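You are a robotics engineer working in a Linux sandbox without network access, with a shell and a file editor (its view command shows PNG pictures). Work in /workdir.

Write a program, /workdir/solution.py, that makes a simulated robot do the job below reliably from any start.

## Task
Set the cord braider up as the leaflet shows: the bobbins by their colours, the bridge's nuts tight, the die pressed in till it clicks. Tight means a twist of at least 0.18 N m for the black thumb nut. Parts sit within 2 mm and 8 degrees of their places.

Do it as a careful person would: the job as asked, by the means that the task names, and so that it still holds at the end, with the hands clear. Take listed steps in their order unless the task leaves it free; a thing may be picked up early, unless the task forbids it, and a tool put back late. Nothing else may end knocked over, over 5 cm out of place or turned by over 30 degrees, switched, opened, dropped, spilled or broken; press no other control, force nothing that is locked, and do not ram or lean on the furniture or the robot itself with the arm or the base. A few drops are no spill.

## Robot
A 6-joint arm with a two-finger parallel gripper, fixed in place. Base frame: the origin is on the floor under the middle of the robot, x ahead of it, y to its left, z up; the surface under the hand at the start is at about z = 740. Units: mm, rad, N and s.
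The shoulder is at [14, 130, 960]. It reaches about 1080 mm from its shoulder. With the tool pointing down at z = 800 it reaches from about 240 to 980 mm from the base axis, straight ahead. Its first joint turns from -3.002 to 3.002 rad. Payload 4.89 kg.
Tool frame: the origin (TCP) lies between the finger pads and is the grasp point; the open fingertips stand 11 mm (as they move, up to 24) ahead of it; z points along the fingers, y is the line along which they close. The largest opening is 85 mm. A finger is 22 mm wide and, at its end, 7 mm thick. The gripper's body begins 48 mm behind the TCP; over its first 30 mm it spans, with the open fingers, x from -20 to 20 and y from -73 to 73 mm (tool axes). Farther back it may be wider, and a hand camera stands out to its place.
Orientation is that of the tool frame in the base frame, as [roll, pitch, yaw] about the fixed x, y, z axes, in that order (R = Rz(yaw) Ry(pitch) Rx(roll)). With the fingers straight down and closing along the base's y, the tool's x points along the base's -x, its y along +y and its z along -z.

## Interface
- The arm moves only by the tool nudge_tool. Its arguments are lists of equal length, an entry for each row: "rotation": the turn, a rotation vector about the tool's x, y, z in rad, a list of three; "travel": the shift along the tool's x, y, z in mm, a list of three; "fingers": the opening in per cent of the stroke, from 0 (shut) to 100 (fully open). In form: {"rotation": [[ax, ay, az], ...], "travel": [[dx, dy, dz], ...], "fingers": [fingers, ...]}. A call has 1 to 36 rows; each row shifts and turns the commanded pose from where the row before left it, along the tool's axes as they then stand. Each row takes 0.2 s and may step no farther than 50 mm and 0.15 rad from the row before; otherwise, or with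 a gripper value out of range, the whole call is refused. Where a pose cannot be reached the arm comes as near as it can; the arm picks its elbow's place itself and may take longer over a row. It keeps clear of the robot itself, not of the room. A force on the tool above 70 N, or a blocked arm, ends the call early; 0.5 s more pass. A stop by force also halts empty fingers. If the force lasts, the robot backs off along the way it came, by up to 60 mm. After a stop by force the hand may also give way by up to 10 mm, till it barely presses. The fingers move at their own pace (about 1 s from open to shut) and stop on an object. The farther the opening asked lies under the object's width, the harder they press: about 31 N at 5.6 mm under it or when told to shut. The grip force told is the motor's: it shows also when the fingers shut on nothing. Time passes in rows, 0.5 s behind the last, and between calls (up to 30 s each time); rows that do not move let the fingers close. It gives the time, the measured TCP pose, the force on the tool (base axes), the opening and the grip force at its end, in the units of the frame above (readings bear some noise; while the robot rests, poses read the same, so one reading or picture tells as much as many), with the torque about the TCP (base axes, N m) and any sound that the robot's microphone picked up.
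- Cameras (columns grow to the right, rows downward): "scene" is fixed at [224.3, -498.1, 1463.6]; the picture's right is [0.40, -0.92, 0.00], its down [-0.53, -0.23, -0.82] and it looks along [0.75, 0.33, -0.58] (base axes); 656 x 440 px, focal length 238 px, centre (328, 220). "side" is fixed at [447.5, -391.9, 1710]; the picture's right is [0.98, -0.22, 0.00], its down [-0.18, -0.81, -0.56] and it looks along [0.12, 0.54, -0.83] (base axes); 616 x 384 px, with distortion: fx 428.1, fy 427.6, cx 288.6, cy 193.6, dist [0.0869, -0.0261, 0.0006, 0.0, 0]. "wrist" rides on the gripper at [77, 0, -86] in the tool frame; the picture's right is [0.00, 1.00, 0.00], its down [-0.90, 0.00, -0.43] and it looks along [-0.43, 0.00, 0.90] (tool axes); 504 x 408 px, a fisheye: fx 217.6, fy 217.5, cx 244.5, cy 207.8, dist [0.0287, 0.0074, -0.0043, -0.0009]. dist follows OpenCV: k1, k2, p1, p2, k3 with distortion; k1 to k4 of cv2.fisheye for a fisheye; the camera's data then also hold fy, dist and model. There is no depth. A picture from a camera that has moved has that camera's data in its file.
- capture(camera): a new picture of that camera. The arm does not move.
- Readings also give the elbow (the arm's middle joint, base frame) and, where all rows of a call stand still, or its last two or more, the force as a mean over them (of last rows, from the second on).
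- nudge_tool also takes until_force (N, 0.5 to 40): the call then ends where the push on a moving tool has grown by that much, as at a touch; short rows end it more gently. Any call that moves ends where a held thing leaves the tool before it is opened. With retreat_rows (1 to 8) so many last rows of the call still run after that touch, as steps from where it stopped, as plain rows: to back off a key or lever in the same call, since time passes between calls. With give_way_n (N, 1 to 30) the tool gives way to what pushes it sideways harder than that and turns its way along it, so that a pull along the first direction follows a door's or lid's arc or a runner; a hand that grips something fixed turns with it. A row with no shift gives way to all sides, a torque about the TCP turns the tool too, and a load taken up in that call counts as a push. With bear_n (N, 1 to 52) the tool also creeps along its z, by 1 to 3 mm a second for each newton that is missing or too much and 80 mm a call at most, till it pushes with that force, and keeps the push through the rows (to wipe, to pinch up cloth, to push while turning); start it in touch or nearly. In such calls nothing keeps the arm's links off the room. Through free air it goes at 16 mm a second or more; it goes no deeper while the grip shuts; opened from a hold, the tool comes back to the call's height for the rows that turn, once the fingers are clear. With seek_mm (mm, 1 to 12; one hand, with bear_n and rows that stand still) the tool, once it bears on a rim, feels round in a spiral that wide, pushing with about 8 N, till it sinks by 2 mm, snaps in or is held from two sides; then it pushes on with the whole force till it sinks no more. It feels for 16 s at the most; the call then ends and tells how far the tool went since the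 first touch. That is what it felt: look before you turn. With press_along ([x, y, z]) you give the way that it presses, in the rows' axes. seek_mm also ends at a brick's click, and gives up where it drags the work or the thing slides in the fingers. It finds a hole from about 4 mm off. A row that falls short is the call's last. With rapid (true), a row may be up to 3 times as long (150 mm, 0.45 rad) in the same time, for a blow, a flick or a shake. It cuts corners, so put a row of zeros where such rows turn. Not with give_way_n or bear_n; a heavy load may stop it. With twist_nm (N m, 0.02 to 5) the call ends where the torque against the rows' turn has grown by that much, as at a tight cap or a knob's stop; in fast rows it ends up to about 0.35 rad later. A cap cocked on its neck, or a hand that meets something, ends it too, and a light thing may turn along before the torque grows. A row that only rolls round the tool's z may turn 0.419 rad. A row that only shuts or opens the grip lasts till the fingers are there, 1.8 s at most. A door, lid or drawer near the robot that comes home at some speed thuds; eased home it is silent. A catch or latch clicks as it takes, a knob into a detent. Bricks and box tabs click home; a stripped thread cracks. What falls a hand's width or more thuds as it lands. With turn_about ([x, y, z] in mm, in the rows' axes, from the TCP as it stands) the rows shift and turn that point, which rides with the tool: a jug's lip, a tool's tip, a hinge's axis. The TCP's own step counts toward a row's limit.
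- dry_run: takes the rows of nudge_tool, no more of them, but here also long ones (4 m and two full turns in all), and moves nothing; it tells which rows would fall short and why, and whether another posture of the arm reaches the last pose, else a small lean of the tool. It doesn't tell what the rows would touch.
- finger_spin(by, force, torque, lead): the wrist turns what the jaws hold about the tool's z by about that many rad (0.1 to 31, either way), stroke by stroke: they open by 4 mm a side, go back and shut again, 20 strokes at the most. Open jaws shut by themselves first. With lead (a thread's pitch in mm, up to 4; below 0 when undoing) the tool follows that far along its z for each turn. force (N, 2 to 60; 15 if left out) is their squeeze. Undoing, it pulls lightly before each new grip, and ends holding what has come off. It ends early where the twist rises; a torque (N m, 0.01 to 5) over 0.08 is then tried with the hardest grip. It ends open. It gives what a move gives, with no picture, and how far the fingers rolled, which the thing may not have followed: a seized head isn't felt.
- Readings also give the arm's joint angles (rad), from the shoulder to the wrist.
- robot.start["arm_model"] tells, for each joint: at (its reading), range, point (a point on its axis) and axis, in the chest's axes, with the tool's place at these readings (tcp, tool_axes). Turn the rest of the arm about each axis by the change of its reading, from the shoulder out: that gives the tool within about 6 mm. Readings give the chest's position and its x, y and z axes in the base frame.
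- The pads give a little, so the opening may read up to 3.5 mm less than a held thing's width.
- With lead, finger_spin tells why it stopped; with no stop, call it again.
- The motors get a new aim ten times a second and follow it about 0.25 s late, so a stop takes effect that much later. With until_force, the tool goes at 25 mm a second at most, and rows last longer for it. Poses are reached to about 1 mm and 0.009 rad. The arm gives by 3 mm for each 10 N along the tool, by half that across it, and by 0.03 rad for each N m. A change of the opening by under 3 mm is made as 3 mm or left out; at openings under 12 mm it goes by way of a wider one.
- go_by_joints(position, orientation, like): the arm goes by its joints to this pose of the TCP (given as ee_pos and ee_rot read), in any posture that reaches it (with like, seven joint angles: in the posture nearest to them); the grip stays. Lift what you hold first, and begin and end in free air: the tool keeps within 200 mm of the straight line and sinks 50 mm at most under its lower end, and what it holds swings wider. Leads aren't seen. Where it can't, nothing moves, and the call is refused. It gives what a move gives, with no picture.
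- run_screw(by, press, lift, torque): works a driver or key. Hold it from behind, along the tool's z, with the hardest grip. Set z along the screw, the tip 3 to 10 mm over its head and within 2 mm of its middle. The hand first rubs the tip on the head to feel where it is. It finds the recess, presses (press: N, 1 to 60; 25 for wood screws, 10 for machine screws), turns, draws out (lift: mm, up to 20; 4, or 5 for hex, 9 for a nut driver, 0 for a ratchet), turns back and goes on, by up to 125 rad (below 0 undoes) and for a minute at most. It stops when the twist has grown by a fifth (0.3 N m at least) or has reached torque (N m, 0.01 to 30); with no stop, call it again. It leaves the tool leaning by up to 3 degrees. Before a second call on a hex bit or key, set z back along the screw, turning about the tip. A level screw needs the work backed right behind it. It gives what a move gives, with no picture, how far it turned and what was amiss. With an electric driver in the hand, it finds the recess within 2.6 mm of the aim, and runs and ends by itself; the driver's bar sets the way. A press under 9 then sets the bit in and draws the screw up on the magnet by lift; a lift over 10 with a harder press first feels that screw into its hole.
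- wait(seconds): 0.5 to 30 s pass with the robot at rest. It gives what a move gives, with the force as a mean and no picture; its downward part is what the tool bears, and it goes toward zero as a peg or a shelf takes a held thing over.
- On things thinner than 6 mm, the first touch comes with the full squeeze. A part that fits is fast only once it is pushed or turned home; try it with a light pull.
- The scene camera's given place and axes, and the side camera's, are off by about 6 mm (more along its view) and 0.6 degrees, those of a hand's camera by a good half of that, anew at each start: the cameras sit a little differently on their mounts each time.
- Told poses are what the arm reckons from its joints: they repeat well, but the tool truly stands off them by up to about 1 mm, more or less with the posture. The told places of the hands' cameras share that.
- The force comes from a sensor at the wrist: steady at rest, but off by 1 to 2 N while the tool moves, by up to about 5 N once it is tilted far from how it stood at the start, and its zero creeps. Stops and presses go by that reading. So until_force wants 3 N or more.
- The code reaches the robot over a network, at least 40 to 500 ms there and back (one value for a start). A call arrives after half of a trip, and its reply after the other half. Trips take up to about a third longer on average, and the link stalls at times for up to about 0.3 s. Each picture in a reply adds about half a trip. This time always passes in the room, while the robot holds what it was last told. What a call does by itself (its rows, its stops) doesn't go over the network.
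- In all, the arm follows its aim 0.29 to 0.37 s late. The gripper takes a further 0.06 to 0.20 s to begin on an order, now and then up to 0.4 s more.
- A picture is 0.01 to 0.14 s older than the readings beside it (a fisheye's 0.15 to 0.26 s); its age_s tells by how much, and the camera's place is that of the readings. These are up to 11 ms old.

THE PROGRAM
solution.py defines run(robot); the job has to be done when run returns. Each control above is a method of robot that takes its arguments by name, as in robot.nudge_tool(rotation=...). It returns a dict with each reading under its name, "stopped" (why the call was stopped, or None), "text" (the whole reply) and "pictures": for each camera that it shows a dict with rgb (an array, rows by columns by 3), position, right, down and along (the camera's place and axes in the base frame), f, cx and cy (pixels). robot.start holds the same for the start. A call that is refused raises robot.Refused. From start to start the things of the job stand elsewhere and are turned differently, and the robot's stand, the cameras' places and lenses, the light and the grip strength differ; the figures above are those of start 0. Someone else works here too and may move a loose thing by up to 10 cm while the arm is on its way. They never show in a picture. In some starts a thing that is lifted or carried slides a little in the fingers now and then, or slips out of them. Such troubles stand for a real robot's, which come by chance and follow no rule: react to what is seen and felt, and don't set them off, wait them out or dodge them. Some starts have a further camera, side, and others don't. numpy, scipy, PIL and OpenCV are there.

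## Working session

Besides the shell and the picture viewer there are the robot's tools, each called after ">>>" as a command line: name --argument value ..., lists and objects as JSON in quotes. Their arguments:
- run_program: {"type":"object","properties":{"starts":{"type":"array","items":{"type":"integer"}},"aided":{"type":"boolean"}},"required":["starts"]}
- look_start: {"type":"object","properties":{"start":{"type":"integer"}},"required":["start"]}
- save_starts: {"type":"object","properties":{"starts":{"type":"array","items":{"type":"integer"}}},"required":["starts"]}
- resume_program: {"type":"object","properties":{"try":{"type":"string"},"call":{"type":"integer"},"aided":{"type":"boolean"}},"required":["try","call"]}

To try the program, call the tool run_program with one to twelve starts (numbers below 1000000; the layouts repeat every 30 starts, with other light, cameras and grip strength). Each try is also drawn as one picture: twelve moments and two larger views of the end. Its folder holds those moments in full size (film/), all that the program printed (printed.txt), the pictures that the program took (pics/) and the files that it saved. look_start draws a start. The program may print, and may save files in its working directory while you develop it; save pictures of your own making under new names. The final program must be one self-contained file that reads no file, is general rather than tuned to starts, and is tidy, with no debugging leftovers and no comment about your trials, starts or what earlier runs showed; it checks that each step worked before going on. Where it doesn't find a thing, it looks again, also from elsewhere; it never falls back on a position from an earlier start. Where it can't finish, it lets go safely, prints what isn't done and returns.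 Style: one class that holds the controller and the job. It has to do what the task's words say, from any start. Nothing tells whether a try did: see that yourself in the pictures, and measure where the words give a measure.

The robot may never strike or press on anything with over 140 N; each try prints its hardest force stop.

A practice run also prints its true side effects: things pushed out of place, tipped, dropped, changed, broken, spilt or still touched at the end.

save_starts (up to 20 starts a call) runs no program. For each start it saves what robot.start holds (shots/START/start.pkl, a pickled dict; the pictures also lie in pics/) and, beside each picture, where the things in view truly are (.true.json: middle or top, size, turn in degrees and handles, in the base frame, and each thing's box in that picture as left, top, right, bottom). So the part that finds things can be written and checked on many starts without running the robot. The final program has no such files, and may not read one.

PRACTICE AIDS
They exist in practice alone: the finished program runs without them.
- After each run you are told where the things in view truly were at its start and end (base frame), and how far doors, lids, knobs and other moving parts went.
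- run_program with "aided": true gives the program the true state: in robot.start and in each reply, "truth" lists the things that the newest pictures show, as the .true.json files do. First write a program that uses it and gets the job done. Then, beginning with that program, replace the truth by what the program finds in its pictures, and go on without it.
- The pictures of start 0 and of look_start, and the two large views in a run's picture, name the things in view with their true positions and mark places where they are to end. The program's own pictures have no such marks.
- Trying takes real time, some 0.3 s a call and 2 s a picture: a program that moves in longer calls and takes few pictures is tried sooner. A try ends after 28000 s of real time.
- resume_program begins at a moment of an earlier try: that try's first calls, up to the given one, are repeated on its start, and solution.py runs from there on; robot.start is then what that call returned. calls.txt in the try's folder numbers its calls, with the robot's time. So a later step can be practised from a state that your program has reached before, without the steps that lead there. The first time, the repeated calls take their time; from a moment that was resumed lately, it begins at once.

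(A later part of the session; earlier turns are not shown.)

```bash
cd /workdir; sed -n 1,420p b_job.py
```

```text
# ---------------------------------------------------------------- the job

# Camera places over the bench: x, y, z, heading and pitch under the horizon in degrees.
MIDDLE_VIEW = (-130, 0, 1090, 0, 64.5)
LEFT_VIEWS = [(-150, 230, 1070, 0, 64.5), (-10, 270, 1070, -40, 66), (-10, 130, 1090, 50, 64.5)]
RIGHT_VIEWS = [(-30, -190, 1080, 70, 64.5), (-120, -230, 1040, 0, 64.5)]
LEAFLET_VIEWS = [(-150, -60, 1010, 0, 38), (40, -90, 1010, 0, 52)]
SPARE_VIEWS = [(-20, -120, 1070, -45, 64.5), (60, 150, 1080, 10, 64.5), (-300, 150, 1070, 0, 70),
               (-300, -150, 1070, 0, 70)]
BRAIDER_VIEWS = [(-70, -100, 1070, 50, 64.5), (-70, 100, 1070, -50, 64.5)]
RESTING_VIEW = (-260, 0, 1200, 0, 64.5)

HEADINGS = turn(np.outer(np.radians(np.arange(0, 360, 10)), Z))
COUNTS = dict({colour: 2 for colour in COLOURS}, bridge=1, nut=2, die=1)
OPEN, PER_CENT = 85.0, 1 / .86
MATCH = .5          # least support for a part to count as seen
TRIES = 24          # handlings of one part before giving up
APPROACH = 65.0     # the hand comes and leaves this far along its axis
FAR = 1060.0        # beyond this from the shoulder the fingers hardly get round a part
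THREAD = 6.0        # a nut screws down this far
TWISTS = (.3,) * 4 + (.22,) * 3     # N m asked of a nut, call by call; less once the pads seem to slip


class BraiderSetup:
    """Drives the arm through the leaflet's steps. A step that goes amiss raises RuntimeError."""

    def __init__(self, robot):
        self.robot = robot
        self.opening, self.heard = OPEN, ''
        self.note(robot.start)
        self.aim = self.tool
        self.shoulder = np.array(robot.start['chest position']) + 60 * np.array(robot.start['chest axes'][0])
        self.mount, self.cast = np.eye(4), None
        self.bench, self.furniture = None, {}
        self.loose, self.seated, self.held, self.target = [], [], None, np.eye(4)
        self.views, self.first_views, self.doubted, self.failed_grasps = [], [], [], []

    # ------------------------------------------------------------ moving

    def note(self, reply):
        self.tool = frame(reply['ee_pos'], Rotation.from_euler('xyz', reply['ee_rot']).as_matrix())
        self.width, self.roll = reply['gripper_width'], reply['joint angles'][-1]
        self.heard += str(reply.get('heard') or '')
        return reply

    def nudge(self, turns, shifts, **options):
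        """Runs rows and tells why they stopped, if they did."""
        fingers = 0.0 if self.held else min(100.0, self.opening * PER_CENT + 1.2 * (self.opening == OPEN))
        reply = self.note(self.robot.nudge_tool(
            rotation=np.asarray(turns, float).tolist(), travel=np.asarray(shifts, float).tolist(),
            fingers=[fingers] * len(turns), **options))
        if self.held and (self.width < max(self.held.width - 8, 2.5) or 'left the tool' in (reply['stopped'] or '')):
            kind, self.held, self.aim = self.held.kind, None, self.tool
            raise RuntimeError(f'the {kind} part is not in the fingers')
        return reply['stopped']

    def stay(self, **options):
        stopped = self.nudge([np.zeros(3)] * (2 if options else 1), [np.zeros(3)] * (2 if options else 1), **options)
        if options:
            self.aim = self.tool
        return stopped

    def follow(self, path, **options):
        for first in range(0, len(path), 36):
            poses = np.concatenate([self.aim[None], path[first:first + 36]])
            steps = np.linalg.inv(poses[:-1]) @ poses[1:]
            stopped = self.nudge(Rotation.from_matrix(steps[:, :3, :3]).as_rotvec(), steps[:, :3, 3], **options)
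            self.aim = self.tool if stopped else poses[-1]
            if stopped:
                return stopped
        return None

    def line(self, goal, **options):
        return self.follow(between(self.aim, goal, self.shoulder), **options)

    def line_up(self, goal):
        """Goes to a pose in free air and takes out what the arm stands off it."""
        for _ in range(2):
            self.aim = self.tool
            self.line(goal)
            if apart(self.tool, goal) < .7 and abs(self.tool - goal)[:3, :3].max() < .005:
                break

    def set_opening(self, opening):
        self.held, self.opening = None, opening
        self.stay()

    def travel(self, goal, opening=None):
        """Goes to a pose by the lowest way that keeps clear of everything known, and sets the opening."""
        self.aim = self.tool
        opening = self.opening if opening is None else opening
        path, split = self.route(goal, opening)
        stopped = self.follow(path[:split])
        if not stopped and opening != self.opening:
            self.set_opening(opening)
        stopped = stopped or self.follow(path[split:])
        if stopped or apart(self.tool, goal) > 8:
            raise RuntimeError(f'the arm stopped on its way ({stopped})')

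    # ------------------------------------------------------------ planning

    def on_bench(self, pose):
        """A pose's place in the bench frame."""
        return carry(np.linalg.inv(self.bench), pose[:3, 3])

    def on_braider(self, pose):
        return math.hypot(*self.on_bench(pose)[:2]) < 135 and pose[2, 3] > BASE_TOP

    def spindles(self):
        """The spindles' places on the floor, counterclockwise from the leaflet's side."""
        angles = np.radians(22.5 + 45 * np.arange(8))
        return self.bench @ frame(SPINDLE_RING * np.c_[np.cos(angles), np.sin(angles), 0 * angles])

    def nut_seats(self):
        return [self.bench @ frame((0, y, BRIDGE_TOP - SHAPES['nut'].low)) for y in (-POST_Y, POST_Y)]

    def neighbours(self):
        """Solids round what stands to the right of the work: a board, the parts on it and another leaflet."""
        return [block(self.bench, (-150, -900, TABLE), (132, NEIGHBOUR_Y + 3, 780)),
                block(self.bench, (-60, -900, TABLE), (132, NEIGHBOUR_Y - 10, 830)),
                block(self.bench @ self.leaflet_guess(155, NEIGHBOUR_Y - 290), (-160, -235, -150), (155, 235, 4))]

    def obstacles(self, without=()):
        """Everything known as solids, the table first."""
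        bench = self.bench
        solids = [block(bench, (-900, -1500, 0), (900, 900, TABLE)),
                  block(bench, (-1500, WALL_Y, 0), (900, 900, 2500)), *self.neighbours(),
                  block(bench, (-110, -135, TABLE), (110, 135, BASE_TOP)), rod(bench, 105, TABLE, DISC)]
        for side in (-1, 1):
            solids += [rod(bench, 7, TABLE, SHOULDER, 0, side * POST_Y),
                       rod(bench, 3, SHOULDER - 6, STUD_TOP, 0, side * POST_Y)]
            solids += [rod(bench, 11, TABLE - 17, TABLE + 5, x, side * 143) for x in (-75, 75)]
        for spindle in self.spindles():
            solids += [rod(spindle, 11, DISC - 10, CARRIER_TOP), rod(spindle, 4, DISC, SPINDLE_TOP)]
        for name, pose in self.furniture.items():
            if name == 'leaflet':
                solids.append(block(pose, (-160, -215, -80), (155, 215, 4)))
            elif name == 'bobbin_board':
                solids += solids_of(name, pose) + [rod(pose, 4, 0, 18, *peg)
                                                   for peg in lattice((-99, -33, 33, 99), (-32, 32))]
            else:
                solids += solids_of(name, pose) + [block(pose, (39, -45, 0), (71, -13, 14))]
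                solids += [block(pose, (x - 8, 9, 0), (x + 8, 45, 14)) for x in (-65, 65)]
        if 'leaflet' not in self.furniture:
            solids.append(block(bench @ self.leaflet_guess(150, 0), (-160, -350, -80), (155, 350, 4)))
        return solids + solids_of_parts(other_than(self.loose + self.seated, *without))

    def room(self, tools, opening, solids, laden=False, leeway=0.0):
        """The gap that arm and hand keep at each tool pose; negative where they touch or can't reach."""
        spheres = hand_spheres(opening)
        if laden:
            spheres = np.r_[spheres, spheres_of(solids_of(self.held.kind, self.held.grip))]
        arm, links = posture(tools, self.shoulder), arm_spheres()
        room = np.where(arm.ease + leeway > 0, 0.0, -99.0)
        for some in (spheres[::-7], spheres):
            able = room > -7
            if able.any():
                centres = [carry(tools[able], some[:, :3]), arm.end[able, None] + links[:, :4] @ arm.ways[able]]
                room[able] = gaps(np.concatenate(centres, 1), np.r_[some[:, 3], links[:, 4]], solids)
        return room

    def way_round(self, start, goal, radius):
        """Points that lead a carried part low round the braider's front and up beside its seat."""
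        if not radius or self.on_braider(start) or not self.on_braider(goal):
            return []
        first, last = (np.clip(math.atan2(y, -x), -2, 2) for x, y, _ in map(self.on_bench, (start, goal)))
        angles = np.linspace(first, np.clip(first, -1.2, 1.2) if self.held.kind == 'die' else last, 8)[[*range(8), -1]]
        return carry(self.bench, np.c_[-radius * np.cos(angles), radius * np.sin(angles),
                                       [start[2, 3]] * 8 + [max(start[2, 3], goal[2, 3])]])

    def route(self, goal, opening):
        """Tool poses from here to a goal, and after how many of them there is room to change the opening."""
        start, home, solids = self.aim, carry(self.bench, (-200, 0, 0)), self.obstacles()
        before, after = (self.held.width,) * 2 if self.held else (self.opening, opening)

        def raised(pose, height, pull):
            toward = (home - pose[:3, 3]) * (1, 1, 0)
            return shifted(pose, Z * max(height - pose[2, 3], 0) + unit(toward) * min(pull, np.linalg.norm(toward)))

        def needed_near(poses, end, gap):
            away = np.linalg.norm((poses - end)[:, :3, 3], axis=1)
            return np.minimum(np.minimum(gap + away / 2, max(gap, 0) + away / 10), 15)

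        laden, leeway = bool(self.held), max(.5 - posture(np.array([start, goal]), self.shoulder).ease.min(), 0)
        ends = [(pose, self.room(pose[None], width, solids, laden, leeway)[0])
                for pose, width in ((start, before), (goal, after))]
        heights = (0, 835, 870, 910, 950, 990, 1040, 1100)
        detours = laden and self.held.kind != 'bridge' and self.on_braider(goal)
        courses = [*itertools.product(heights, (185, 230) if detours else ()), *itertools.product(heights, [0])]
        best = Record(slack=-4.0, path=None)
        for backs, pulls, (height, radius) in itertools.product(
                ((0, 0), (70, 0), (0, 70)), ((0, 0), (70, 70), (180, 0), (0, 180), (180, 180), (500, 500)), courses):
            out, over = backed(start, backs[0]), backed(goal, backs[1])
            corners = [start, out, raised(out, height, pulls[0]), raised(over, height, pulls[1]), over, goal]
            legs = [between(a, b, self.shoulder, self.way_round(a, b, radius))
                    for a, b in zip(corners, corners[1:]) if abs(a - b).max() > 1e-6] or [goal[None]]
            path = np.concatenate([np.concatenate([leg, leg[-1:]]) for leg in legs])[:-1]
            checked = np.repeat(np.concatenate([start[None], path]), 2, 0)[:-1]
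            checked[1::2, :3, 3] = (checked[1::2] + path)[:, :3, 3] / 2
            needed = np.minimum(*(needed_near(checked, *end) for end in ends))
            slack = {width: self.room(checked, width, solids, laden, leeway) - needed for width in {before, after}}
            slacks = np.minimum(np.minimum.accumulate(slack[before]), np.minimum.accumulate(slack[after][::-1])[::-1])
            slacks = np.minimum(slacks[::2], 0)
            if slacks.max() > best.slack:
                best = Record(slack=slacks.max(), path=path, split=int(slacks.argmax()))
            if best.slack > -1:
                break
        if best.path is None:
            raise RuntimeError('no clear way for the arm')
        return best.path, best.split

    def choose(self, tools, costs, room_of):
        """Index of the tool pose with the least cost, counting scant room as a cost; None if none is free."""
        arm = posture(tools, self.shoulder)
        costs = costs + .6 * np.maximum(abs(arm.roll) - 1.6, 0) + .05 * np.maximum(25 - arm.spare, 0)
        order = np.argsort(costs)
        order = order[((arm.spare > 0) & (abs(arm.roll) < 2.9) & np.isfinite(costs))[order]]
        best, best_cost = None, math.inf
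        for first in range(0, len(order), 120):
            batch = order[first:first + 120]
            if costs[batch[0]] >= best_cost:
                break
            room = room_of(batch)
            total = np.where(room > 0, costs[batch] + 6 * np.exp(-np.maximum(room, 0) / 3), math.inf)
            if total.min() < best_cost:
                best, best_cost = batch[total.argmin()], total.min()
        return best

    def least_room(self, stages):
        """The least room for each of some hand moves over their stages, each given as for room()."""
        room = self.room(*stages[0])
        for tools, *rest in stages[1:]:
            free = room > 0
            if free.any():
                room[free] = np.minimum(room[free], self.room(tools[free], *rest))
        return room

    def work_room(self, tools, width, opening, solids, lift):
        """Least room while the hand comes along its axis, shuts or opens, and rises by a lift."""
        return self.least_room([(backed(tools, back), opening, solids) for back in (0, 20, 40, APPROACH)]
                               + [(shifted(tools, Z * lift * share), width, solids) for share in (0, .5, 1)])

    def plan_grasp(self, part, without=(), purposes=('seat', 'raise')):
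        """The best way to take a part, as if some others were gone; None if the hand has no room."""
        kind, solids = part.kind, self.obstacles([part, *without])
        if kind == 'bridge':
            pose = part.pose
            families = [(bridge_grips(purpose), spare, (0,)) for purpose in purposes for spare in (11, 6)]
        else:
            lean = lean_of(part.pose[:3, 2] * (-1 if kind in COLOURS and part.pose[2, 2] < 0 else 1))
            pose = frame(part.pose[:3, 3], turn(lean) @ turn(Z * math.atan2(-lean[0], lean[1])))
            families = [(side_grips(kind, 7.5), 11, (0,)), (side_grips(kind, 2.5), 6, (0,))]
            families += [(end_grips(), spare, (0,)) for spare in (11, 6) if kind in COLOURS]
            families += [(side_grips(kind, 5), 12, (-.3, -.17, .17, .3))]
            families = [(prod_grips(), 11, (0,))] if 'prod' in purposes else families
        pinned = tilt_of(pose) < 25 and kind in COLOURS
        lifts = [50, 20 if pinned else 6]
        if self.on_braider(pose) and (pinned or kind == 'bridge'):
            lifts = [SPINDLE_TOP - CARRIER_TOP + 8 if pinned else max(STUD_TOP + 25 - pose[2, 3], 50)]
        for (family, spare, skews), lift in itertools.product(families, lifts):
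            width, pad = family.width, frame(Z * (fingertip(family.width) - 8))
            skewed = pad @ frame(axes=turn(np.outer(skews, X))) @ np.linalg.inv(pad)
            tools = (pose @ family.grips[:, None] @ skewed).reshape(-1, 4, 4)
            lean = 180 - tilt_of(tools)
            costs = (np.add.outer(family.costs, 10 * np.abs(skews)).ravel() + (lean / 35) ** 2 + 6 * abs(tools[:, 2, 1])
                     + np.where((lean > 75) | (abs(tools[:, 2, 1]) > .8), math.inf, 0)
                     + sum(15 * kinship(tools, failed) for failed in self.failed_grasps))
            best = self.choose(tools, costs, lambda i: self.work_room(tools[i], width, width + spare, solids, lift))
            if best is not None:
                index = best // len(skews)
                return Record(part=part, tool=tools[best], grip=np.linalg.inv(family.grips[index]), lift=lift,
                              width=width, opening=width + spare, tilt=family.tilts[index], seats=family.seats[index])
        return None

    def plan_put(self, places, lift, costs=0.0):
        """The best of some poses for the held part that the hand can bring it to from above."""
        tools, solids = places @ np.linalg.inv(self.held.grip), self.obstacles()
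        width, swing = self.held.width, np.linalg.norm((tools - self.tool)[:, :3, :3], axis=(1, 2))
        costs = costs + .4 * swing + np.where(tools[:, 2, 2] < 0, 0, math.inf)
        best = self.choose(tools, costs, lambda i: self.work_room(tools[i], width, width + 11, solids, lift))
        return None if best is None else places[best]

    def plan_slide(self, part):
        """First and last tool pose of a move with the shut fingers that gets a part into the open.

        The bridge is drawn lengthwise by its top; other parts are pushed from the side.
        """
        count, random = 6000, np.random.default_rng(len(self.loose) + int(abs(part.pose[0, 3]) * 10))
        body, others = spheres_of(solids_of(part.kind, part.pose)), self.obstacles([part])
        bottom, radius = (body[:, 2] - body[:, 3]).min(), body[0, 3]
        walls = [s for s in others if s.pose[2, 3] + abs(s.pose[2, :3]) @ s.half > bottom + 6]
        if part.kind == 'bridge':
            along = random.choice((-1, 1), (count, 1)) * part.pose[:3, 0]
            ways = turn(np.outer(np.arctan2(along[:, 1], along[:, 0]) + random.normal(0, .1, count), Z))
            runs = random.uniform(40, 220, (count, 1))
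            tips = part.pose[:3, 3] + along * random.uniform(20, 126, (count, 1)) + Z * (radius + 8)
        else:
            ways, runs = turn(np.outer(random.uniform(0, 2 * math.pi, count), Z)), random.uniform(12, 45, (count, 1))
            tips = body[random.integers(len(body), size=count), :3] + np.einsum('nij,nj->ni', ways, random.uniform(
                (-radius - 22, -.6 * radius, -.6 * radius), (-radius / 2 - 7, .6 * radius, .7 * radius), (count, 3)))
        moves = ways[:, :, 0] * runs
        axes = (turn(random.normal(0, .4, (count, 3)) * (1, 1, 0)) @ ways
                @ turn(np.outer(random.integers(4, size=count) * math.pi / 2, Z)) @ DOWN)
        firsts = backed(frame(tips, axes), fingertip(0))
        lasts = shifted(firsts, moves + 8 * unit(moves))
        some, ends = body[::1 + len(body) // 25], part.pose[:3, 3] + moves
        squeeze = np.min([gaps(some[:, :3] + share * moves[:, None], some[:, 3], walls, 5)
                          for share in (.3, .6, 1)], 0) - min(gaps(some[None, :, :3], some[:, 3], walls)[0], 0)
        ranges = np.linalg.norm(ends - self.shoulder, axis=1)
        costs = (-np.minimum(distances(ends, walls), 40) / 4 + np.maximum(-squeeze, 0) + runs[:, 0] / runs.max()
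                 + (tips[:, 2] - part.pose[2, 3]) / 10 + np.where(ranges < FAR, ranges / 30, math.inf)
                 + np.where(carry(np.linalg.inv(self.bench), ends)[:, 0] > FRONT_X + 170, 0, math.inf))
        solids = self.obstacles()
        best = self.choose(firsts, costs + ((180 - tilt_of(firsts)) / 30) ** 2, lambda i: self.least_room(
            [(backed(firsts[i], back), 0, solids) for back in (0, 15, 35, APPROACH)]
            + [(backed(lasts[i], 40), 0, others)]
            + [(firsts[i] + share * (lasts[i] - firsts[i]), 0, others) for share in (.25, .5, .75, 1)]))
        return None if best is None else (firsts[best], lasts[best])

    def plan_topple(self, part):
        """Tool poses that rock a standing bobbin toward the robot with the held one's rim on its top, and leave it."""
        toward = unit((self.shoulder - part.pose[:3, 3]) * (1, 1, 0))
        overlaps, pitches, yaws, rolls = lattice((14, 11, 8, 5), np.radians(np.arange(22, 60, 3)),
                                                 np.radians(np.arange(-30, 31, 5)), np.radians((-90, 90))).T
        axes = (turn(np.outer(math.atan2(-toward[1], -toward[0]) + yaws, Z)) @ turn(np.outer(pitches - math.pi / 2, Y))
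                @ DOWN @ turn(np.outer(rolls, Z)))
        ahead = axes[:, :, 2]
        rims = axes @ self.held.grip[:3, 3] + BOBBIN.high * ahead + BOBBIN.radius * unit(ahead * ahead[:, 2:] - Z)
        foot = part.pose[:3, 3] + BOBBIN.radius * toward + BOBBIN.low * Z
        tops = (BOBBIN.high - BOBBIN.low) * Z - np.outer(overlaps, toward)
        arcs = [foot + tops @ turn(np.cross(Z, toward) * angle).T for angle in np.radians(np.arange(0, 43, 3))]
        paths = frame(np.array([arcs[0] + 12 * Z, *arcs, arcs[-1] + 30 * (Z + toward)]) - rims, axes)
        stages = [(tools, self.held.width, self.obstacles([part]), True) for tools in paths[[0, 1, -2, -1]]]
        best = self.choose(paths[1], 2 * abs(yaws) - overlaps / 2,
                           lambda i: self.least_room([(tools[i], *rest) for tools, *rest in stages]))
        return None if best is None else paths[:, best]

    # ------------------------------------------------------------ looking

    def look(self):
        """A settled picture from the wrist camera."""
        self.note(self.robot.wait(seconds=.5))
        reply = self.robot.capture(camera='wrist')
        self.heard += str(reply.get('heard') or '')
        view = make_view(reply['pictures']['wrist'])
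        view.tool, view.pose, view.cast = self.tool, view.told @ self.mount, self.cast
        mask_hand(view, self.tool, self.width)
        return view

    def tool_for_camera(self, position, heading, pitch):
        """The tool pose that puts the camera at a point, with heading on the bench and pitch in degrees."""
        camera = np.array([77.0, 0, -86])
        axes = self.bench[:3, :3] @ turn(Z * math.radians(heading)) @ turn(Y * math.radians(pitch - 64.5)) @ DOWN
        return frame(position - axes @ camera, axes)

    def tour(self, stations):
        """Pictures from those of the stations that the arm can take up."""
        views = []
        for *place, heading, pitch in stations:
            tools = np.array([self.tool_for_camera(carry(self.bench, place + back * X), heading * share, pitch)
                              for back in (0, -50, -100) for share in (1, .6)])
            free = np.flatnonzero(self.room(tools, OPEN, self.obstacles()) > 10)
            if len(free):
                self.travel(tools[free[0]], OPEN)
                views.append(self.look())
        return views

    def spot_braider(self, pictures):
        """Score and rough bench frame from the braider's green base."""
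        best, pitch, corner = (-1.0, None), 5.0, np.array([-500.0, -1200.0])
        xs, ys = np.arange(corner[0], 1250, pitch), np.arange(corner[1], 1200, pitch)
        points = lattice(xs, ys, [BASE_TOP - 4]).reshape(len(xs), len(ys), 3)
        for view in map(make_view, pictures):
            ahead = (points - view.pose[:3, 3]) @ view.pose[:3, 2] > 100
            green = sample(likeness(view, 'green'), project(view, points)) * ahead
            score, place, yaw = find_rectangle(green, pitch, (220, 270), 105)
            place = np.r_[place + corner, 0]
            if score > best[0]:
                best = score, frame(place, turn(Z * (yaw + math.pi * (turn(Z * yaw)[:, 0] @ place < 0))))
        return best

    def find_braider(self):
        """Finds the braider, calibrates the wrist camera on it, and keeps the pictures of the bench."""
        pictures, start = self.robot.start['pictures'].values(), self.tool
        for swing in (0, .5, -.5, 1, -1):
            if swing:
                about = frame(self.shoulder) @ frame(axes=turn(Z * swing)) @ frame(-self.shoulder)
                self.line(about @ start)
                pictures = [self.robot.capture(camera=name)['pictures'][name] for name in ('wrist', 'scene')]
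            score, self.bench = self.spot_braider(pictures)
            views = self.tour([MIDDLE_VIEW]) if score > .35 else []
            score, disc = lock_disc(views[0], shifted(self.bench, Z * DISC), 45, 10) if views else (0, None)
            if score > .18:
                self.bench = shifted(disc, -Z * DISC)
                views = self.tour(LEFT_VIEWS[::-1]) + views + self.tour(RIGHT_VIEWS + LEAFLET_VIEWS)
                disc, mount, misfit = calibrate(views, disc)
                if misfit < .4:
                    self.bench, self.mount, self.views = shifted(disc, -Z * disc[2, 3]), mount, views
                    self.take_cast()
                    return
            if views:
                self.travel(start)
        raise RuntimeError('the braider was not found')

    def take_cast(self):
        """Takes the camera's colour cast from the bare table in front of the braider."""
        points = carry(self.bench, lattice(np.arange(-300, -130, 10), np.arange(-150, 150, 10), [TABLE]))[None]
        logs = np.concatenate([np.log(sample(view.rgb, pixels)[sample(view.clear, pixels) > .9] + 4)
                               for view in self.views for pixels in [project(view, points)]])
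        self.cast = np.median(logs - logs.mean(1, keepdims=True), 0)
        for view in self.views:
            view.cast = self.cast

    @staticmethod
    def leaflet_guess(x, y):
        """The leaflet's pose on the bench, with its lower edge's middle at x, y."""
        return frame((x, y, TABLE), turn(-Y * LEAFLET_LEAN)) @ frame(X * SHAPES['leaflet'].size[0] / 2)
```

```bash
cd /workdir; sed -n 420,760p b_job.py
```

```text
    def find_furniture(self):
        """Finds the two boards that the parts are kept on, and the leaflet."""
        for name, y_range in (('bobbin_board', (100, WALL_Y)), ('bridge_board', (NEIGHBOUR_Y + 10, -100))):
            pitch, size = 3.0, SHAPES[name].size
            xs, ys = np.arange(-450, 330, pitch), np.arange(*y_range, pitch)
            points = carry(self.bench, lattice(xs, ys, [TABLE + size[2]])).reshape(len(xs), len(ys), 3)
            _, place, yaw = find_rectangle(paint_map(self.views, PAINT[name], points), pitch, size[:2])
            yaw = (yaw + math.pi / 2) % math.pi - math.pi / 2
            pose = self.bench @ frame((xs[0] + place[0], ys[0] + place[1], TABLE + size[2] / 2), turn(Z * yaw))
            views = best_views(self.views, pose[:3, 3], 3)
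            if views:
                pose = refine(views, name, pose, freedom([5 * X, 5 * Y], [.03 * Z]), (6, 3, 1.5, .5))[0]
                if support(views, name, pose) > .25:
                    self.furniture[name] = pose
        views = self.views[-2:] + self.views[:3]
        guesses = self.bench @ np.array([self.leaflet_guess(x, y) for x, y in
                                         lattice(np.arange(130, 220, 6), np.arange(-200, 200, 8))])
        pose = guesses[merit(views, 'leaflet', guesses, 8).argmax()]
        self.furniture['leaflet'] = refine(views, 'leaflet', pose, freedom([6 * X, 6 * Y], [.03 * Z]), (8, 4, 2))[0]

    def read_leaflet(self):
        """The colour for each spindle, from the leaflet's picture of the braider from above."""
        views, pose = self.views[-1:], self.furniture['leaflet'] @ frame((-103, -101, 0))
        for distance in (210, 170, 240, None):
            pose = refine(views, 'plan', pose, freedom(5 * pose[:3, :2].T), (4, 2, 1))[0]
            angles = np.radians(22.5 + 45 * np.arange(8))
            spots = (23 * np.c_[np.cos(angles), np.sin(angles), 0 * angles])[:, None] + lattice((-1, 1), (-1, 1), [0])
            logs = np.log(sample(balance(views[0])[0], project(views[0], carry(pose, spots))).mean(1))
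            hues = -np.diff(logs, axis=1)
            hues -= np.array(HUES['paper'][:2])
            misfit = np.array([np.linalg.norm(hues - .6 * np.array(HUES[colour][:2]), axis=1) for colour in COLOURS])
            pattern = misfit.argmin(0)
            if (np.bincount(pattern, minlength=4) == 2).all():
                return [COLOURS[i] for i in pattern]
            if distance:
                place = self.on_bench(pose) + distance * np.array([-.6, 0, .8])
                views = self.tour([(*place, 0, 52)]) or views
        raise RuntimeError('the leaflet could not be read')

    def unhidden(self, views, point, without=()):
        """The views without what posts, spindles and known parts hide at a point."""
        slender = [s for s in self.obstacles(without) if np.sort(s.half)[1] < 16 and apart(s.pose, frame(point)) < 250
                   and distances(point[None], [s])[0] > 1]
        return [shaded(view, spheres_of(slender), point) for view in views] if slender else views

    def missing(self, kind):
        return COUNTS[kind] - sum(part.kind == kind for part in self.loose + self.seated)

    def search_bridge(self, least):
        """Adds the bridge, if the kept pictures show it well enough: on the table, on its rests, or anywhere."""
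        xs, ys = np.arange(FRONT_X, 300, 6.0), np.arange(NEIGHBOUR_Y - 60, WALL_Y, 6.0)
        points = carry(self.bench, lattice(np.arange(TABLE + 6, STUD_TOP + 20, 7), xs, ys)[:, [1, 2, 0]])
        paint, found = paint_map(self.views, 'bridge', points.reshape(-1, len(ys), 3)).ravel(), []
        for height, span, count in ((BRIDGE_REST, 4, 120), (TABLE + 4, 4, 120), (TABLE, math.inf, 250)):
            strongest = points[np.argsort(-paint * (abs(points[:, 2] - height - 2) < span))[:count]]
            views = best_views(self.views, np.median(strongest, 0), 4)
            if len(views) > 1:
                pose = fit_bridge(views, strongest)
                match = support(views, 'bridge', pose)
                found.append(Record(kind='bridge', pose=pose, match=match, checked=tilt_of(pose) < .1 and match > .68))
        self.loose += sorted((part for part in found if part.match > least), key=lambda part: -part.match)[:1]

    def likely_spots(self, kind, everywhere):
        """Points where the pictures show a blob of a part's paint, with its strength; new blobs count more."""
        bobbin, parts = kind in COLOURS, self.loose + self.seated
        xs, ys = np.arange(-480, 340, 4.0), np.arange(NEIGHBOUR_Y - 120 * everywhere, WALL_Y - 12, 4.0)
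        zs = np.arange(755, 890 if everywhere else 780, 11) if bobbin else np.arange(749, 920 if everywhere else 760, 8)
        covers, spots = spheres_of(solids_of_parts(parts)) if parts and everywhere else np.zeros((0, 4)), []
        for z in zs:
            points = carry(self.bench, lattice(xs, ys, [z])).reshape(len(xs), len(ys), 3)
            views = [shaded(view, covers[covers[:, 2] > z - 4]) for view in self.views]
            peaks = blobs(views, kind, points)
            if everywhere and self.first_views:
                peaks -= .7 * np.maximum(blobs(self.first_views, kind, points), 0)
            spots.append(np.c_[points[peaks > .1], peaks[peaks > .1]])
        return np.concatenate(spots)

    def search(self, kind, everywhere, least):
        """Adds the loose turned parts of a kind that the kept pictures show with at least some trust.

        Trust is the pictures' support, less what was there from the first and what has led to trouble.
        """
        shape, missing, found = SHAPES[kind], self.missing(kind), []
        closed = [block(self.furniture['leaflet'], (-175, -222, -150), (155, 222, 8)), *self.neighbours(),
                  block(self.bench, (-112, -137, 0), (112, 137, BASE_TOP if everywhere else 900))]
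        closed += solids_of_parts(part for part in self.loose + self.seated if part.kind != 'bridge')
        bearers, reach = self.obstacles(), max(shape.radius, shape.high)

        def possible(points):
            return (distances(points, closed) > 3) & (distances(points - Z * (reach + 2), bearers) < .7 * reach)

        spots = self.likely_spots(kind, everywhere)
        spots = spots[possible(spots[:, :3])]
        for _ in range(missing + 3 + 5 * everywhere):
            if not len(spots) or sum(part.trust > MATCH + .15 for part in found) >= missing:
                break
            point = spots[spots[:, 3].argmax(), :3]
            spots = spots[distances(spots[:, :3], [rod(frame(point), 17, -33, 33)]) > 0]
            views = best_views(self.unhidden(self.views, point), point, 4)
            if len(views) < 2:
                continue
            pose = fit_part(views, kind, point, 3)
            match, earlier = support(views, kind, pose), best_views(self.first_views, point, 4)
            trust = (match - .6 * max(support(earlier, kind, pose) - .2 if earlier else 0, 0)
                     - .06 * sum(apart(pose, other) < 20 for other in self.doubted))
            if trust > least and possible(pose[None, :3, 3])[0] and all(apart(pose, f.pose) > 18 for f in found):
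                found.append(Record(kind=kind, pose=pose, match=match, trust=trust,
                                    checked=kind in COLOURS and tilt_of(pose) < 1))
                spots = spots[distances(spots[:, :3], solids_of(kind, pose)) > 13]
        self.loose += sorted(found, key=lambda part: -part.trust)[:missing]

    def take_stock(self):
        """Finds all loose parts in the kept pictures, and looks from more places for any that are missing."""
        self.loose = []
        for everywhere, stations, least in ((False, [], .61), (True, BRAIDER_VIEWS, .61), (True, SPARE_VIEWS, .33)):
            if any(map(self.missing, COUNTS)):
                self.views += self.tour(stations)
            for kind in filter(self.missing, COUNTS):
                if kind == 'bridge':
                    self.search_bridge(max(least, MATCH - .1))
                else:
                    self.search(kind, everywhere, min(least, MATCH) if kind in COLOURS else least)
        if self.loose and not self.first_views:
            self.first_views = [shaded(view, spheres_of(solids_of_parts(self.loose))) for view in self.views]

    def look_round(self):
        self.views = self.tour(LEFT_VIEWS[::-1] + [MIDDLE_VIEW] + RIGHT_VIEWS)
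        self.take_stock()

    def inspect(self, part):
        """Looks at a part closely from up to three sides and fits its pose anew."""
        middle, solids, views, self.target = part.pose[:3, 3], self.obstacles(), [], part.pose
        headings, pitches, ranges = lattice(np.arange(-180, 180, 15), (45, 55, 64.5, 78), (170, 210, 260)).T
        sights = np.c_[np.cos(np.radians(headings)), np.sin(np.radians(headings)), -np.tan(np.radians(pitches))]
        sights = unit(sights) @ self.bench[:3, :3].T
        tools = np.array([self.tool_for_camera(middle - d * s, h, p)
                          for d, s, h, p in zip(ranges, sights, headings, pitches)])
        lines = middle - sights[:, None] * np.arange(20, 170, 10)[:, None]
        costs = (np.maximum(10 - gaps(lines, np.zeros(15), self.obstacles([part])), 0) / 2
                 + (ranges - 170) / 40 + abs(pitches - 45) / 20)
        for _ in range(3):
            swing = np.linalg.norm((tools - self.tool)[:, :3, :3], axis=(1, 2))
            best = self.choose(tools, costs + .4 * swing, lambda i: self.room(tools[i], OPEN, solids) - 8)
            if best is None:
                break
            self.travel(tools[best], OPEN)
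            views.append(self.look())
            costs = costs + 3 * np.maximum(np.cos(np.radians(headings - headings[best])), 0) ** 2
        part.checked = True
        if views:
            views = self.unhidden(views, middle, [part])
            if part.kind == 'bridge':
                part.pose = fit_bridge(views, carry(part.pose, lattice(np.arange(-120, 121, 20), [0], [0])))
            else:
                part.pose = fit_part(views, part.kind, middle, 16)
            if support(views, part.kind, part.pose) < min(part.match, MATCH) - .07:
                raise RuntimeError(f'the {part.kind} part is not where it was')

    def sees(self, part):
        """A part's pose as a new picture shows it near the known one, or None if it isn't there."""
        kind, middle = part.kind, part.pose[:3, 3]
        views = self.unhidden([self.look()], middle, [part])
        shifts = 2 * turn(lean_of(unit(views[0].pose[:3, 3] - middle)))[:, :2].T
        fit = refine(views, kind, part.pose, freedom(shifts, [.01 * Z] * (kind == 'bridge')))[0]
        is_there = support(views, kind, fit) > min(MATCH - .12, .63 * part.match) and apart(fit, part.pose) < 5
        return fit if is_there else None

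    def check_grip(self):
        """Measures how far a held turned part has slid in the fingers; tells whether that is much."""
        if self.held.kind == 'bridge':
            return False
        view, held = self.look(), self.held
        pose, across = self.tool @ held.grip, self.tool[:3, 1]
        downs = unit(np.array([-Z + across[2] * across, self.tool[:3, :3] @ held.down]))
        slides = np.arange(-1.5, 26 if held.kind in COLOURS else 10, .5)
        poses = shifted(pose, (downs[:, None] * slides[:, None]).reshape(-1, 3))
        fit = poses[(merit([view], held.kind, poses, 1) - np.tile(abs(slides), 2) / 4).argmax()]
        held.grip = np.linalg.inv(self.tool) @ fit
        return apart(fit, pose) > 4

    # ------------------------------------------------------------ handling

    def pick(self, grasp):
        """Takes a loose part and lifts it."""
        part = grasp.part
        self.target = part.pose
        self.travel(backed(grasp.tool, APPROACH), grasp.opening)
        pose = self.sees(part)
        self.loose, self.seated = other_than(self.loose, part), other_than(self.seated, part)
        if pose is None:
            raise RuntimeError(f'the {part.kind} part is not where it was')
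        tool = pose @ np.linalg.inv(part.pose) @ grasp.tool
        self.failed_grasps.append(tool)
        self.line_up(backed(tool, 32))
        if self.line(tool, until_force=6) and apart(self.tool, tool) > 3:
            raise RuntimeError(f'the hand met something over the {part.kind} part')
        grip = shifted(grasp.grip, carry(np.linalg.inv(self.tool), tool[:3, 3]) * (1, 0, 1))
        self.held = Record(kind=part.kind, width=grasp.width, grip=grip, tilt=grasp.tilt, down=-tool[2, :3] * (1, 0, 1))
        self.stay()
        if self.width > grasp.width + 4:
            raise RuntimeError(f'the {part.kind} part is askew in the fingers')
        stopped = self.line(shifted(self.aim, Z * grasp.lift), until_force=20)
        if stopped or grasp.lift < 50 and self.line(backed(self.aim, APPROACH), until_force=20):
            self.let_go()
            raise RuntimeError(f'the {part.kind} part is caught')
        self.failed_grasps.pop()

    def poses_for(self, position, tilt=0.0, most=1.3):
        """Poses at a place for the held part, turned all ways about the vertical, the fingers side by side.

        The part comes as near to a tilt in degrees as a greatest lean of the hand allows.
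        """
        grip = self.held.grip
        if self.held.kind == 'bridge':
            rolls = np.radians((tilt, -tilt, 180 + tilt, 180 - tilt))
            return frame(position, (HEADINGS[:, None] @ turn(np.outer(rolls, X))).reshape(-1, 3, 3))
        pitch = math.atan2(grip[0, 2], -grip[2, 2])
        if self.held.kind in COLOURS and abs(pitch) > math.pi / 2:
            pitch -= math.copysign(math.pi, pitch)
        lean = 0.0 if abs(grip[1, 2]) > .7 else pitch - math.copysign(math.radians(tilt), pitch)
        return frame(position, HEADINGS @ turn(Y * np.clip(lean, -most, most)) @ DOWN @ grip[:3, :3])

    def height_over(self, place):
        return (self.tool @ self.held.grip)[2, 3] - place[2, 3]

    def lower(self, place, force=4):
        """Lowers the held part toward a place till it touches; gives how far over the place it then is."""
        self.line(shifted(place @ np.linalg.inv(self.held.grip), -7 * Z), until_force=force)
        return self.height_over(place)

    def feel_in(self, place, force):
        """Feels the held part onto its pin or into its hole; gives how far over the place it then is."""
        self.stay(bear_n=force, seek_mm=4, press_along=(-self.tool[2, :3]).tolist())
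        return self.height_over(place)

    def let_go(self):
        self.set_opening(self.held.width + 11)
        self.line(backed(self.aim, APPROACH))

    def table_places(self, rise, most_lean=0.0):
        """Poses for the held part at a rise over the free table before the braider, and what each costs."""
        kind = self.held.kind
        spots = carry(self.bench, lattice((-180, -220, -260), np.arange(-200, 250, 40), [0]))
        places = np.concatenate([self.poses_for(spot, self.held.tilt, most_lean) for spot in spots])
        places[:, 2, 3] = TABLE + rise + reach_down(kind, places)
        body = spheres_of(solids_of(kind, np.eye(4)))
        body = body[::1 + len(body) // 15]
        free = gaps(carry(places, body[:, :3]), body[:, 3], self.obstacles()[1:], 80.0)
        costs = np.linalg.norm((places - self.tool)[:, :3, 3], axis=1) / 200 + (80 - free) / 10
        return places[free > 15], costs[free > 15]

    def plan_spot(self):
        """A pose for the held part on, or just over, a free spot of the table."""
        for most_lean, rise in itertools.product((1.3, 1.05, .8, 0), (2, 8, 16)):
            places, costs = self.table_places(rise, most_lean)
            place = self.plan_put(places, 40, costs)
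            if place is not None:
                return place
        raise RuntimeError(f'there is no spot for the {self.held.kind} part')

    def set_down(self):
        """Sets the held part on the table, to be taken anew."""
        self.check_grip()
        kind, place = self.held.kind, self.plan_spot()
        self.travel(shifted(place, 25 * Z) @ np.linalg.inv(self.held.grip))
        self.lower(shifted(place, -13 * Z), 3)
        pose = self.tool @ self.held.grip
        self.let_go()
        if kind == 'bridge':
            self.look_round()
        else:
            self.loose.append(Record(kind=kind, pose=pose, match=1, checked=False))

    def lay_over(self):
        """Lays the bridge, held near one end, on its other side.

        It is stood on its far end, past upright, and swung down, so that it pivots between the pads.
        """
        grip, (places, costs) = self.held.grip, self.table_places(0)
        pads = carry(np.linalg.inv(grip), Z * (fingertip(self.held.width) - 7))
        end, side = -np.sign(pads[0]), -np.sign(grip[2, 2])
        upturned = places[:, 2, 2] * side < 0
        foot = frame((end * 132, 0, -side * SHAPES['bridge'].low))
        stages = np.array([places[upturned] @ foot @ frame(axes=turn(-Y * end * side * slope)) @ np.linalg.inv(foot)
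                           for slope in np.radians(np.linspace(65, 2, 8))])
        tools, arcs = stages[0] @ np.linalg.inv(grip), carry(stages, pads[None])[:, :, 0]
        uprights = turn(-lean_of(-tools[:, :3, 2])) @ tools[:, :3, :3]
        lasts, solids = backed(frame(arcs[-1], uprights), fingertip(self.held.width) - 7), self.obstacles()
        best = self.choose(tools, costs[upturned], lambda i: self.least_room(
            [(tools[i], OPEN, solids), (shifted(lasts[i], 3 * Z), OPEN / 2, solids)]))
        if best is None:
            raise RuntimeError('there is no room to turn the bridge over')
        self.travel(shifted(tools[best], 20 * Z))
        self.line(shifted(tools[best], -10 * Z), until_force=3)
        offsets = np.linspace(tools[best, :3, 3] - arcs[0, best], lasts[best, :3, 3] - arcs[-1, best], len(arcs))
        self.follow(between(self.aim, lasts[best], self.shoulder, (arcs[:, best] + offsets)[1:-1]), until_force=15)
        self.let_go()
        self.look_round()

    def topple(self, part):
        """Tips a bobbin that stands out of the fingers' reach toward the robot, with another one as a prod."""
        views = best_views(self.views, part.pose[:3, 3], 4)
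        standing = frame(np.r_[part.pose[:2, 3], TABLE - BOBBIN.low])
        part.pose = refine(views, part.kind, standing, freedom([6 * X, 6 * Y]), (6, 3, 1.5, .5))[0]
        prods = (self.plan_grasp(other, purposes=['prod']) for other in other_than(self.loose, part)
                 if other.kind in COLOURS and tilt_of(other.pose) < 10)
        grasp = next(filter(None, prods), None)
        if grasp is None:
            raise RuntimeError(f'the {part.kind} part is out of reach')
        self.pick(grasp)
        path = self.plan_topple(part)
        if path is None:
            raise RuntimeError(f'the {part.kind} part is out of reach')
        self.travel(path[0])
        self.line_up(path[0])
        if self.follow(shifted(np.array([path[0]] * 20), np.outer(np.arange(-1, -21, -1), Z)), until_force=3):
            self.follow(shifted(path[1:-1], (self.aim - path[1])[:3, 3] - 1.5 * Z), until_force=20)
        self.line(path[-1], until_force=20)
        self.set_down()
        self.look_round()

    def make_way(self, part):
        """Gives the hand room at a part: moves a loose one that is in the way, or tips or slides the part free."""
        others, self.target = other_than(self.loose, part), part.pose
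        wanted = self.plan_grasp(part, others) if others else None
        for other in others if wanted else []:
            solids = solids_of(other.kind, other.pose)
            if self.work_room(wanted.tool[None], wanted.width, wanted.opening, solids, wanted.lift)[0] < 1:
                grasp = self.plan_grasp(other)
                if grasp:
                    self.pick(grasp)
                    return self.set_down()
        if part.kind in COLOURS and abs(part.pose[2, 2]) > .8 and apart(part.pose, frame(self.shoulder)) > FAR:
            return self.topple(part)
        slide = self.plan_slide(part)
        over = other_than(self.fitted_on_top(), part)
        if slide is None and over and self.on_braider(part.pose):
            return self.take_off(over[0])
        if slide is None:
            raise RuntimeError(f'the hand has no room at the {part.kind} part')
```

```bash
cd /workdir; sed -n 760,1050p b_job.py
```

```text
            raise RuntimeError(f'the hand has no room at the {part.kind} part')
        first, last = slide
        self.travel(backed(first, APPROACH), 0)
        self.line_up(backed(first, 32))
        if not self.line(first, until_force=6) or apart(self.tool, first) < 10:
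            if part.kind != 'bridge':
                self.line(last, until_force=12)
            elif self.line(shifted(self.aim, -16 * Z), until_force=3):
                steps = np.linspace(0, (last - first)[:3, 3], 31)[1:]
                self.follow(shifted(np.array([self.aim] * len(steps)), steps), bear_n=6,
                            press_along=(-self.aim[2, :3]).tolist())
                self.aim = self.tool
        self.line(backed(self.aim, 40), until_force=12)
        return self.look_round()

    def fitted_on_top(self):
        """The parts that sit over the bobbins, in the order in which they come off."""
        return [part for kind in ('die', 'nut', 'bridge') for part in self.seated + self.loose
                if part.kind == kind and part.pose[2, 3] > SHOULDER and self.on_braider(part.pose)]

    def take_off(self, part, to_turn=False):
        """Takes a fitted part off again and sets it on the table, the bridge on its other side if so told."""
        if part.kind == 'nut':
            seat = min(self.nut_seats(), key=lambda seat: apart(seat, part.pose))
            for _ in range(6 * (apart(seat, part.pose) < THREAD + 5)):
                self.reach_nut(seat)
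                stopped = self.note(self.robot.finger_spin(by=-31, lead=-1, torque=1, force=15))['stopped']
                self.aim = self.tool
                self.set_opening(self.opening)
                if 'come off' in (stopped or ''):
                    part.pose = shifted(seat, Z * THREAD)
                    break
            self.line(backed(self.aim, APPROACH))
        grasp = self.plan_grasp(part, purposes=['turn' if to_turn else 'seat'])
        if grasp is None:
            raise RuntimeError(f'the hand has no room at the {part.kind} part')
        self.pick(grasp)
        if to_turn and part.kind == 'bridge':
            self.lay_over()
        else:
            self.set_down()

    def recover(self):
        """Leaves the hand empty and in free air."""
        self.aim = self.tool
        with contextlib.suppress(RuntimeError):
            if self.held:
                self.line(shifted(self.aim, Z * 30), until_force=10)
                self.set_down()
        with contextlib.suppress(RuntimeError):
            if self.held:
                self.line(shifted(self.aim, Z * (TABLE - self.aim[2, 3])), until_force=4)
                self.let_go()
        if self.room(self.tool[None], self.opening, self.obstacles())[0] < 12:
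            self.line(backed(self.aim, 45), until_force=15)

    # ------------------------------------------------------------ seating

    def hover(self, seat, lift):
        """Brings the held part over its seat; gives its pose in the seat, or None if the hand has no room."""
        for _ in range(3):
            if self.held.kind == 'bridge':
                places = seat @ frame(axes=turn(math.pi * np.array([0 * X, X, Y, Z])))
            else:
                places = self.poses_for(seat[:3, 3])
            place = self.plan_put(places, lift + 8)
            if place is None:
                return None
            self.travel(shifted(place, Z * (lift + 8)) @ np.linalg.inv(self.held.grip))
            if not self.check_grip():
                break
        self.line_up(shifted(place, Z * lift) @ np.linalg.inv(self.held.grip))
        return place

    def insert(self, seat, depth):
        """Lowers the held part by a depth onto its pins or into its hole; tells whether it went."""
        kind = self.held.kind
        enough = min(depth / 2, 20 if kind in COLOURS else 7)
        for _ in range(2):
            place = self.hover(seat, depth + 6)
            if place is None:
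                return False
            height = self.lower(place, 5)
            for _ in range(2 if kind == 'bridge' else 1):
                height = self.feel_in(place, 7) if height > enough else height
            if height < enough and (kind != 'nut' or height > -5):
                return True
            self.line(shifted(self.aim, Z * (depth + 14 - height)))
        return False

    def place(self, kind, seat):
        """Brings the held part into its seat and lets it go; tells whether that worked."""
        if kind == 'nut':
            if not self.insert(shifted(seat, Z * THREAD), 8):
                return False
            rows = max(1, min(10, int((2.9 - self.roll) / .3)))
            self.nudge([.3 * Z] * rows, [np.zeros(3)] * rows, bear_n=5)
            self.aim = self.tool
            self.set_opening(self.held.width + 11)
            return True
        if kind == 'die':
            placed = self.insert(seat, 6)
            if placed:
                self.stay(bear_n=24)
        else:
            placed = self.insert(seat, STUD_TOP - SHOULDER if kind == 'bridge' else SPINDLE_TOP - CARRIER_TOP)
        if placed:
            self.let_go()
        return placed

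    def go_over(self, point, opening):
        """Brings the upright hand to where its fingertips are just over a point."""
        tools = frame(point + Z * (fingertip(opening) + 12), HEADINGS @ DOWN)
        solids, swing = self.obstacles(), np.linalg.norm((tools - self.tool)[:, :3, :3], axis=(1, 2))
        best = self.choose(tools, swing, lambda i: self.room(tools[i], opening, solids))
        if best is None:
            raise RuntimeError('the hand has no room over the bridge')
        self.travel(tools[best], opening)
        self.line_up(tools[best])

    def reach_nut(self, seat):
        """Brings the open fingers down round a nut on its stud."""
        shape = SHAPES['nut']
        if np.linalg.norm((self.tool - seat)[:2, 3]) > 4 or self.tool[2, 3] > seat[2, 3] + 45:
            self.go_over(seat[:3, 3] + Z * (shape.high + THREAD), 2 * shape.radius + 11)
        self.line(frame(np.r_[self.aim[:2, 3], seat[2, 3] + shape.high + fingertip(2 * shape.radius) - 5.5],
                        self.aim[:3, :3]), until_force=6)

    def tighten(self, seat):
        """Screws down the nut that stands on a stud till the twist has risen twice in a row."""
        self.reach_nut(seat)
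        stops = []
        for twist in TWISTS:
            stops.append(self.note(self.robot.finger_spin(by=31, lead=1, torque=twist, force=15))['stopped'] or '')
            tight = sum('twist' in stop for stop in stops[-2:]) == 2
            if tight or stops[-1] and 'twist' not in stops[-1]:
                break
        self.aim = self.tool
        self.line(backed(self.aim, APPROACH))
        if not tight:
            raise RuntimeError(f'the nut did not come tight ({stops[-1]})')

    def press_home(self, seat):
        """Presses the die with the shut fingertips, unless its click has been heard."""
        for force in (30, 40):
            if not self.clicked():
                self.go_over(seat[:3, 3] + Z * (SHAPES['die'].high + 8), 0)
                self.line(shifted(self.aim, -Z * 24), until_force=5)
                is_in = abs(self.tool[2, 3] - fingertip(0) - seat[2, 3] - SHAPES['die'].high) < 4
                if is_in:
                    self.stay(bear_n=force)
                self.line(backed(self.aim, APPROACH))
                if not is_in:
                    raise RuntimeError('the die is not in its hole')

    def clicked(self):
        return 'snap' in self.heard or 'click' in self.heard

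    def fetch(self, kind, seat, is_ready):
        """Does one handling that gets a part of a kind nearer to its seat; tells whether it is in."""
        parts = sorted((part for part in self.loose if part.kind == kind), key=lambda part: (
            not self.on_braider(part.pose), not part.checked, apart(part.pose, self.tool)))
        if not parts:
            self.doubted = []
            raise RuntimeError(f'no {kind} part was found')
        for part in parts[:1] if self.on_braider(parts[0].pose) else parts:
            if not part.checked:
                self.inspect(part)
            off = part.pose[:3, 3] - seat[:3, 3] - Z * THREAD / 2 * (kind == 'nut')
            if math.hypot(*off[:2]) < 3 and abs(off[2]) < (6 if kind == 'nut' else 3.5):
                self.loose = other_than(self.loose, part)
                return True
            grasp = self.plan_grasp(part)
            if grasp:
                self.pick(grasp)
                if grasp.seats and is_ready and self.place(kind, seat):
                    if kind != 'nut' and self.sees(Record(kind=kind, pose=seat, match=1)) is None:
                        raise RuntimeError(f'the {kind} part is not in its seat')
                    return True
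                self.set_down()
                return False
        self.make_way(parts[0])
        return False

    def persist(self, handling, failure):
        """Repeats a handling till it tells that it is through, looking round anew when something goes amiss."""
        lost, troubles, self.doubted, self.failed_grasps = False, [], [], []
        for _ in range(TRIES):
            try:
                if lost:
                    self.recover()
                    self.look_round()
                if handling():
                    return
                lost, troubles = False, []
            except (RuntimeError, self.robot.Refused) as trouble:
                lost, troubles = True, troubles[-5:] + [str(trouble)]
                self.doubted.append(self.target)
                if troubles.count(str(trouble)) == 6:
                    break
                print('Trying again:', trouble)
        raise RuntimeError(failure)

    def fit(self, kind, seat):
        """Gets one part of a kind home; if earlier steps are undone to reach it, only out to the table."""
        fitted, self.heard = len(self.seated), ''

        def handling():
            is_ready = len(self.seated) == fitted
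            if not is_ready and not any(part.kind == kind and self.on_braider(part.pose) for part in self.loose):
                return True
            if not self.fetch(kind, seat, is_ready):
                return False
            if kind == 'nut':
                self.tighten(seat)
            if kind == 'die':
                self.press_home(seat)
            self.seated.append(Record(kind=kind, pose=seat, seat=seat, match=1))
            return True

        self.persist(handling, f'the {kind} part could not be fitted')
        if kind == 'die' and len(self.seated) > fitted and not self.clicked():
            self.turn_bridge()

    def turn_bridge(self):
        """Undoes the last steps and turns the bridge over: its sides look alike, but the die clicks from one."""
        def handling():
            for part in self.fitted_on_top()[:1]:
                self.take_off(part, to_turn=True)
            return not self.fitted_on_top()

        print('The die does not click; turning the bridge over.')
        self.persist(handling, 'the die did not click, and the bridge could not be turned over')

    def review(self):
        """Looks over the braider; a part that isn't in its seat counts as loose again."""
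        views, seated = self.tour([MIDDLE_VIEW] + BRAIDER_VIEWS), []
        for part in self.seated:
            shown = self.unhidden(views, part.pose[:3, 3], [part])
            fit = refine(shown, part.kind, part.pose, freedom([X, Y] + [2 * Z] * (part.kind == 'nut')), (2, 1, .5))[0]
            if support(shown, part.kind, fit) > MATCH - .2 and fit[2, 3] < part.seat[2, 3] + THREAD / 2:
                seated.append(part)
        if len(seated) < len(self.seated):
            self.seated = seated
            self.look_round()

    # ------------------------------------------------------------ the leaflet's steps

    def steps(self, pattern):
        """The leaflet's steps in their order: each part's kind and its pose when fitted."""
        bobbins = [(colour, shifted(spindle, Z * (CARRIER_TOP - BOBBIN.low))) for colour in COLOURS
                   for spindle, wanted in zip(self.spindles(), pattern) if wanted == colour]
        bridge = self.bench @ frame(Z * (SHOULDER + BRIDGE_TOP) / 2, turn(Z * math.pi / 2))
        die = self.bench @ frame(Z * (BRIDGE_TOP - SHAPES['die'].steps[0][1]))
        return [*bobbins, ('bridge', bridge), *(('nut', seat) for seat in self.nut_seats()), ('die', die)]

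    def work_through(self, steps):
        """Does the first step that isn't done, till a look over the braider shows them all done."""
        reviewed = False
        for _ in range(len(steps) + 16):
            left = [(kind, seat) for kind, seat in steps if not any(part.seat is seat for part in self.seated)]
            if left:
                self.fit(*left[0])
            elif reviewed:
                return
            else:
                self.review()
            reviewed = not left
        raise RuntimeError('parts do not stay in their seats')

    def run(self):
        try:
            self.find_braider()
            self.find_furniture()
            steps = self.steps(self.read_leaflet())
            self.take_stock()
            self.work_through([step for step in steps if step[0] in COLOURS])
            self.work_through(steps)
            print('The braider is set up.')
        except (RuntimeError, self.robot.Refused) as trouble:
            left = [kind for kind, count in COUNTS.items()
                    for _ in range(count - sum(part.kind == kind for part in self.seated))]
            print(f'Stopped: {trouble}. Not fitted: {", ".join(left) or "nothing"}.')
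        if self.furniture:
            with contextlib.suppress(RuntimeError, self.robot.Refused):
                self.recover()
                self.tour([RESTING_VIEW])


def run(robot):
    BraiderSetup(robot).run()
```

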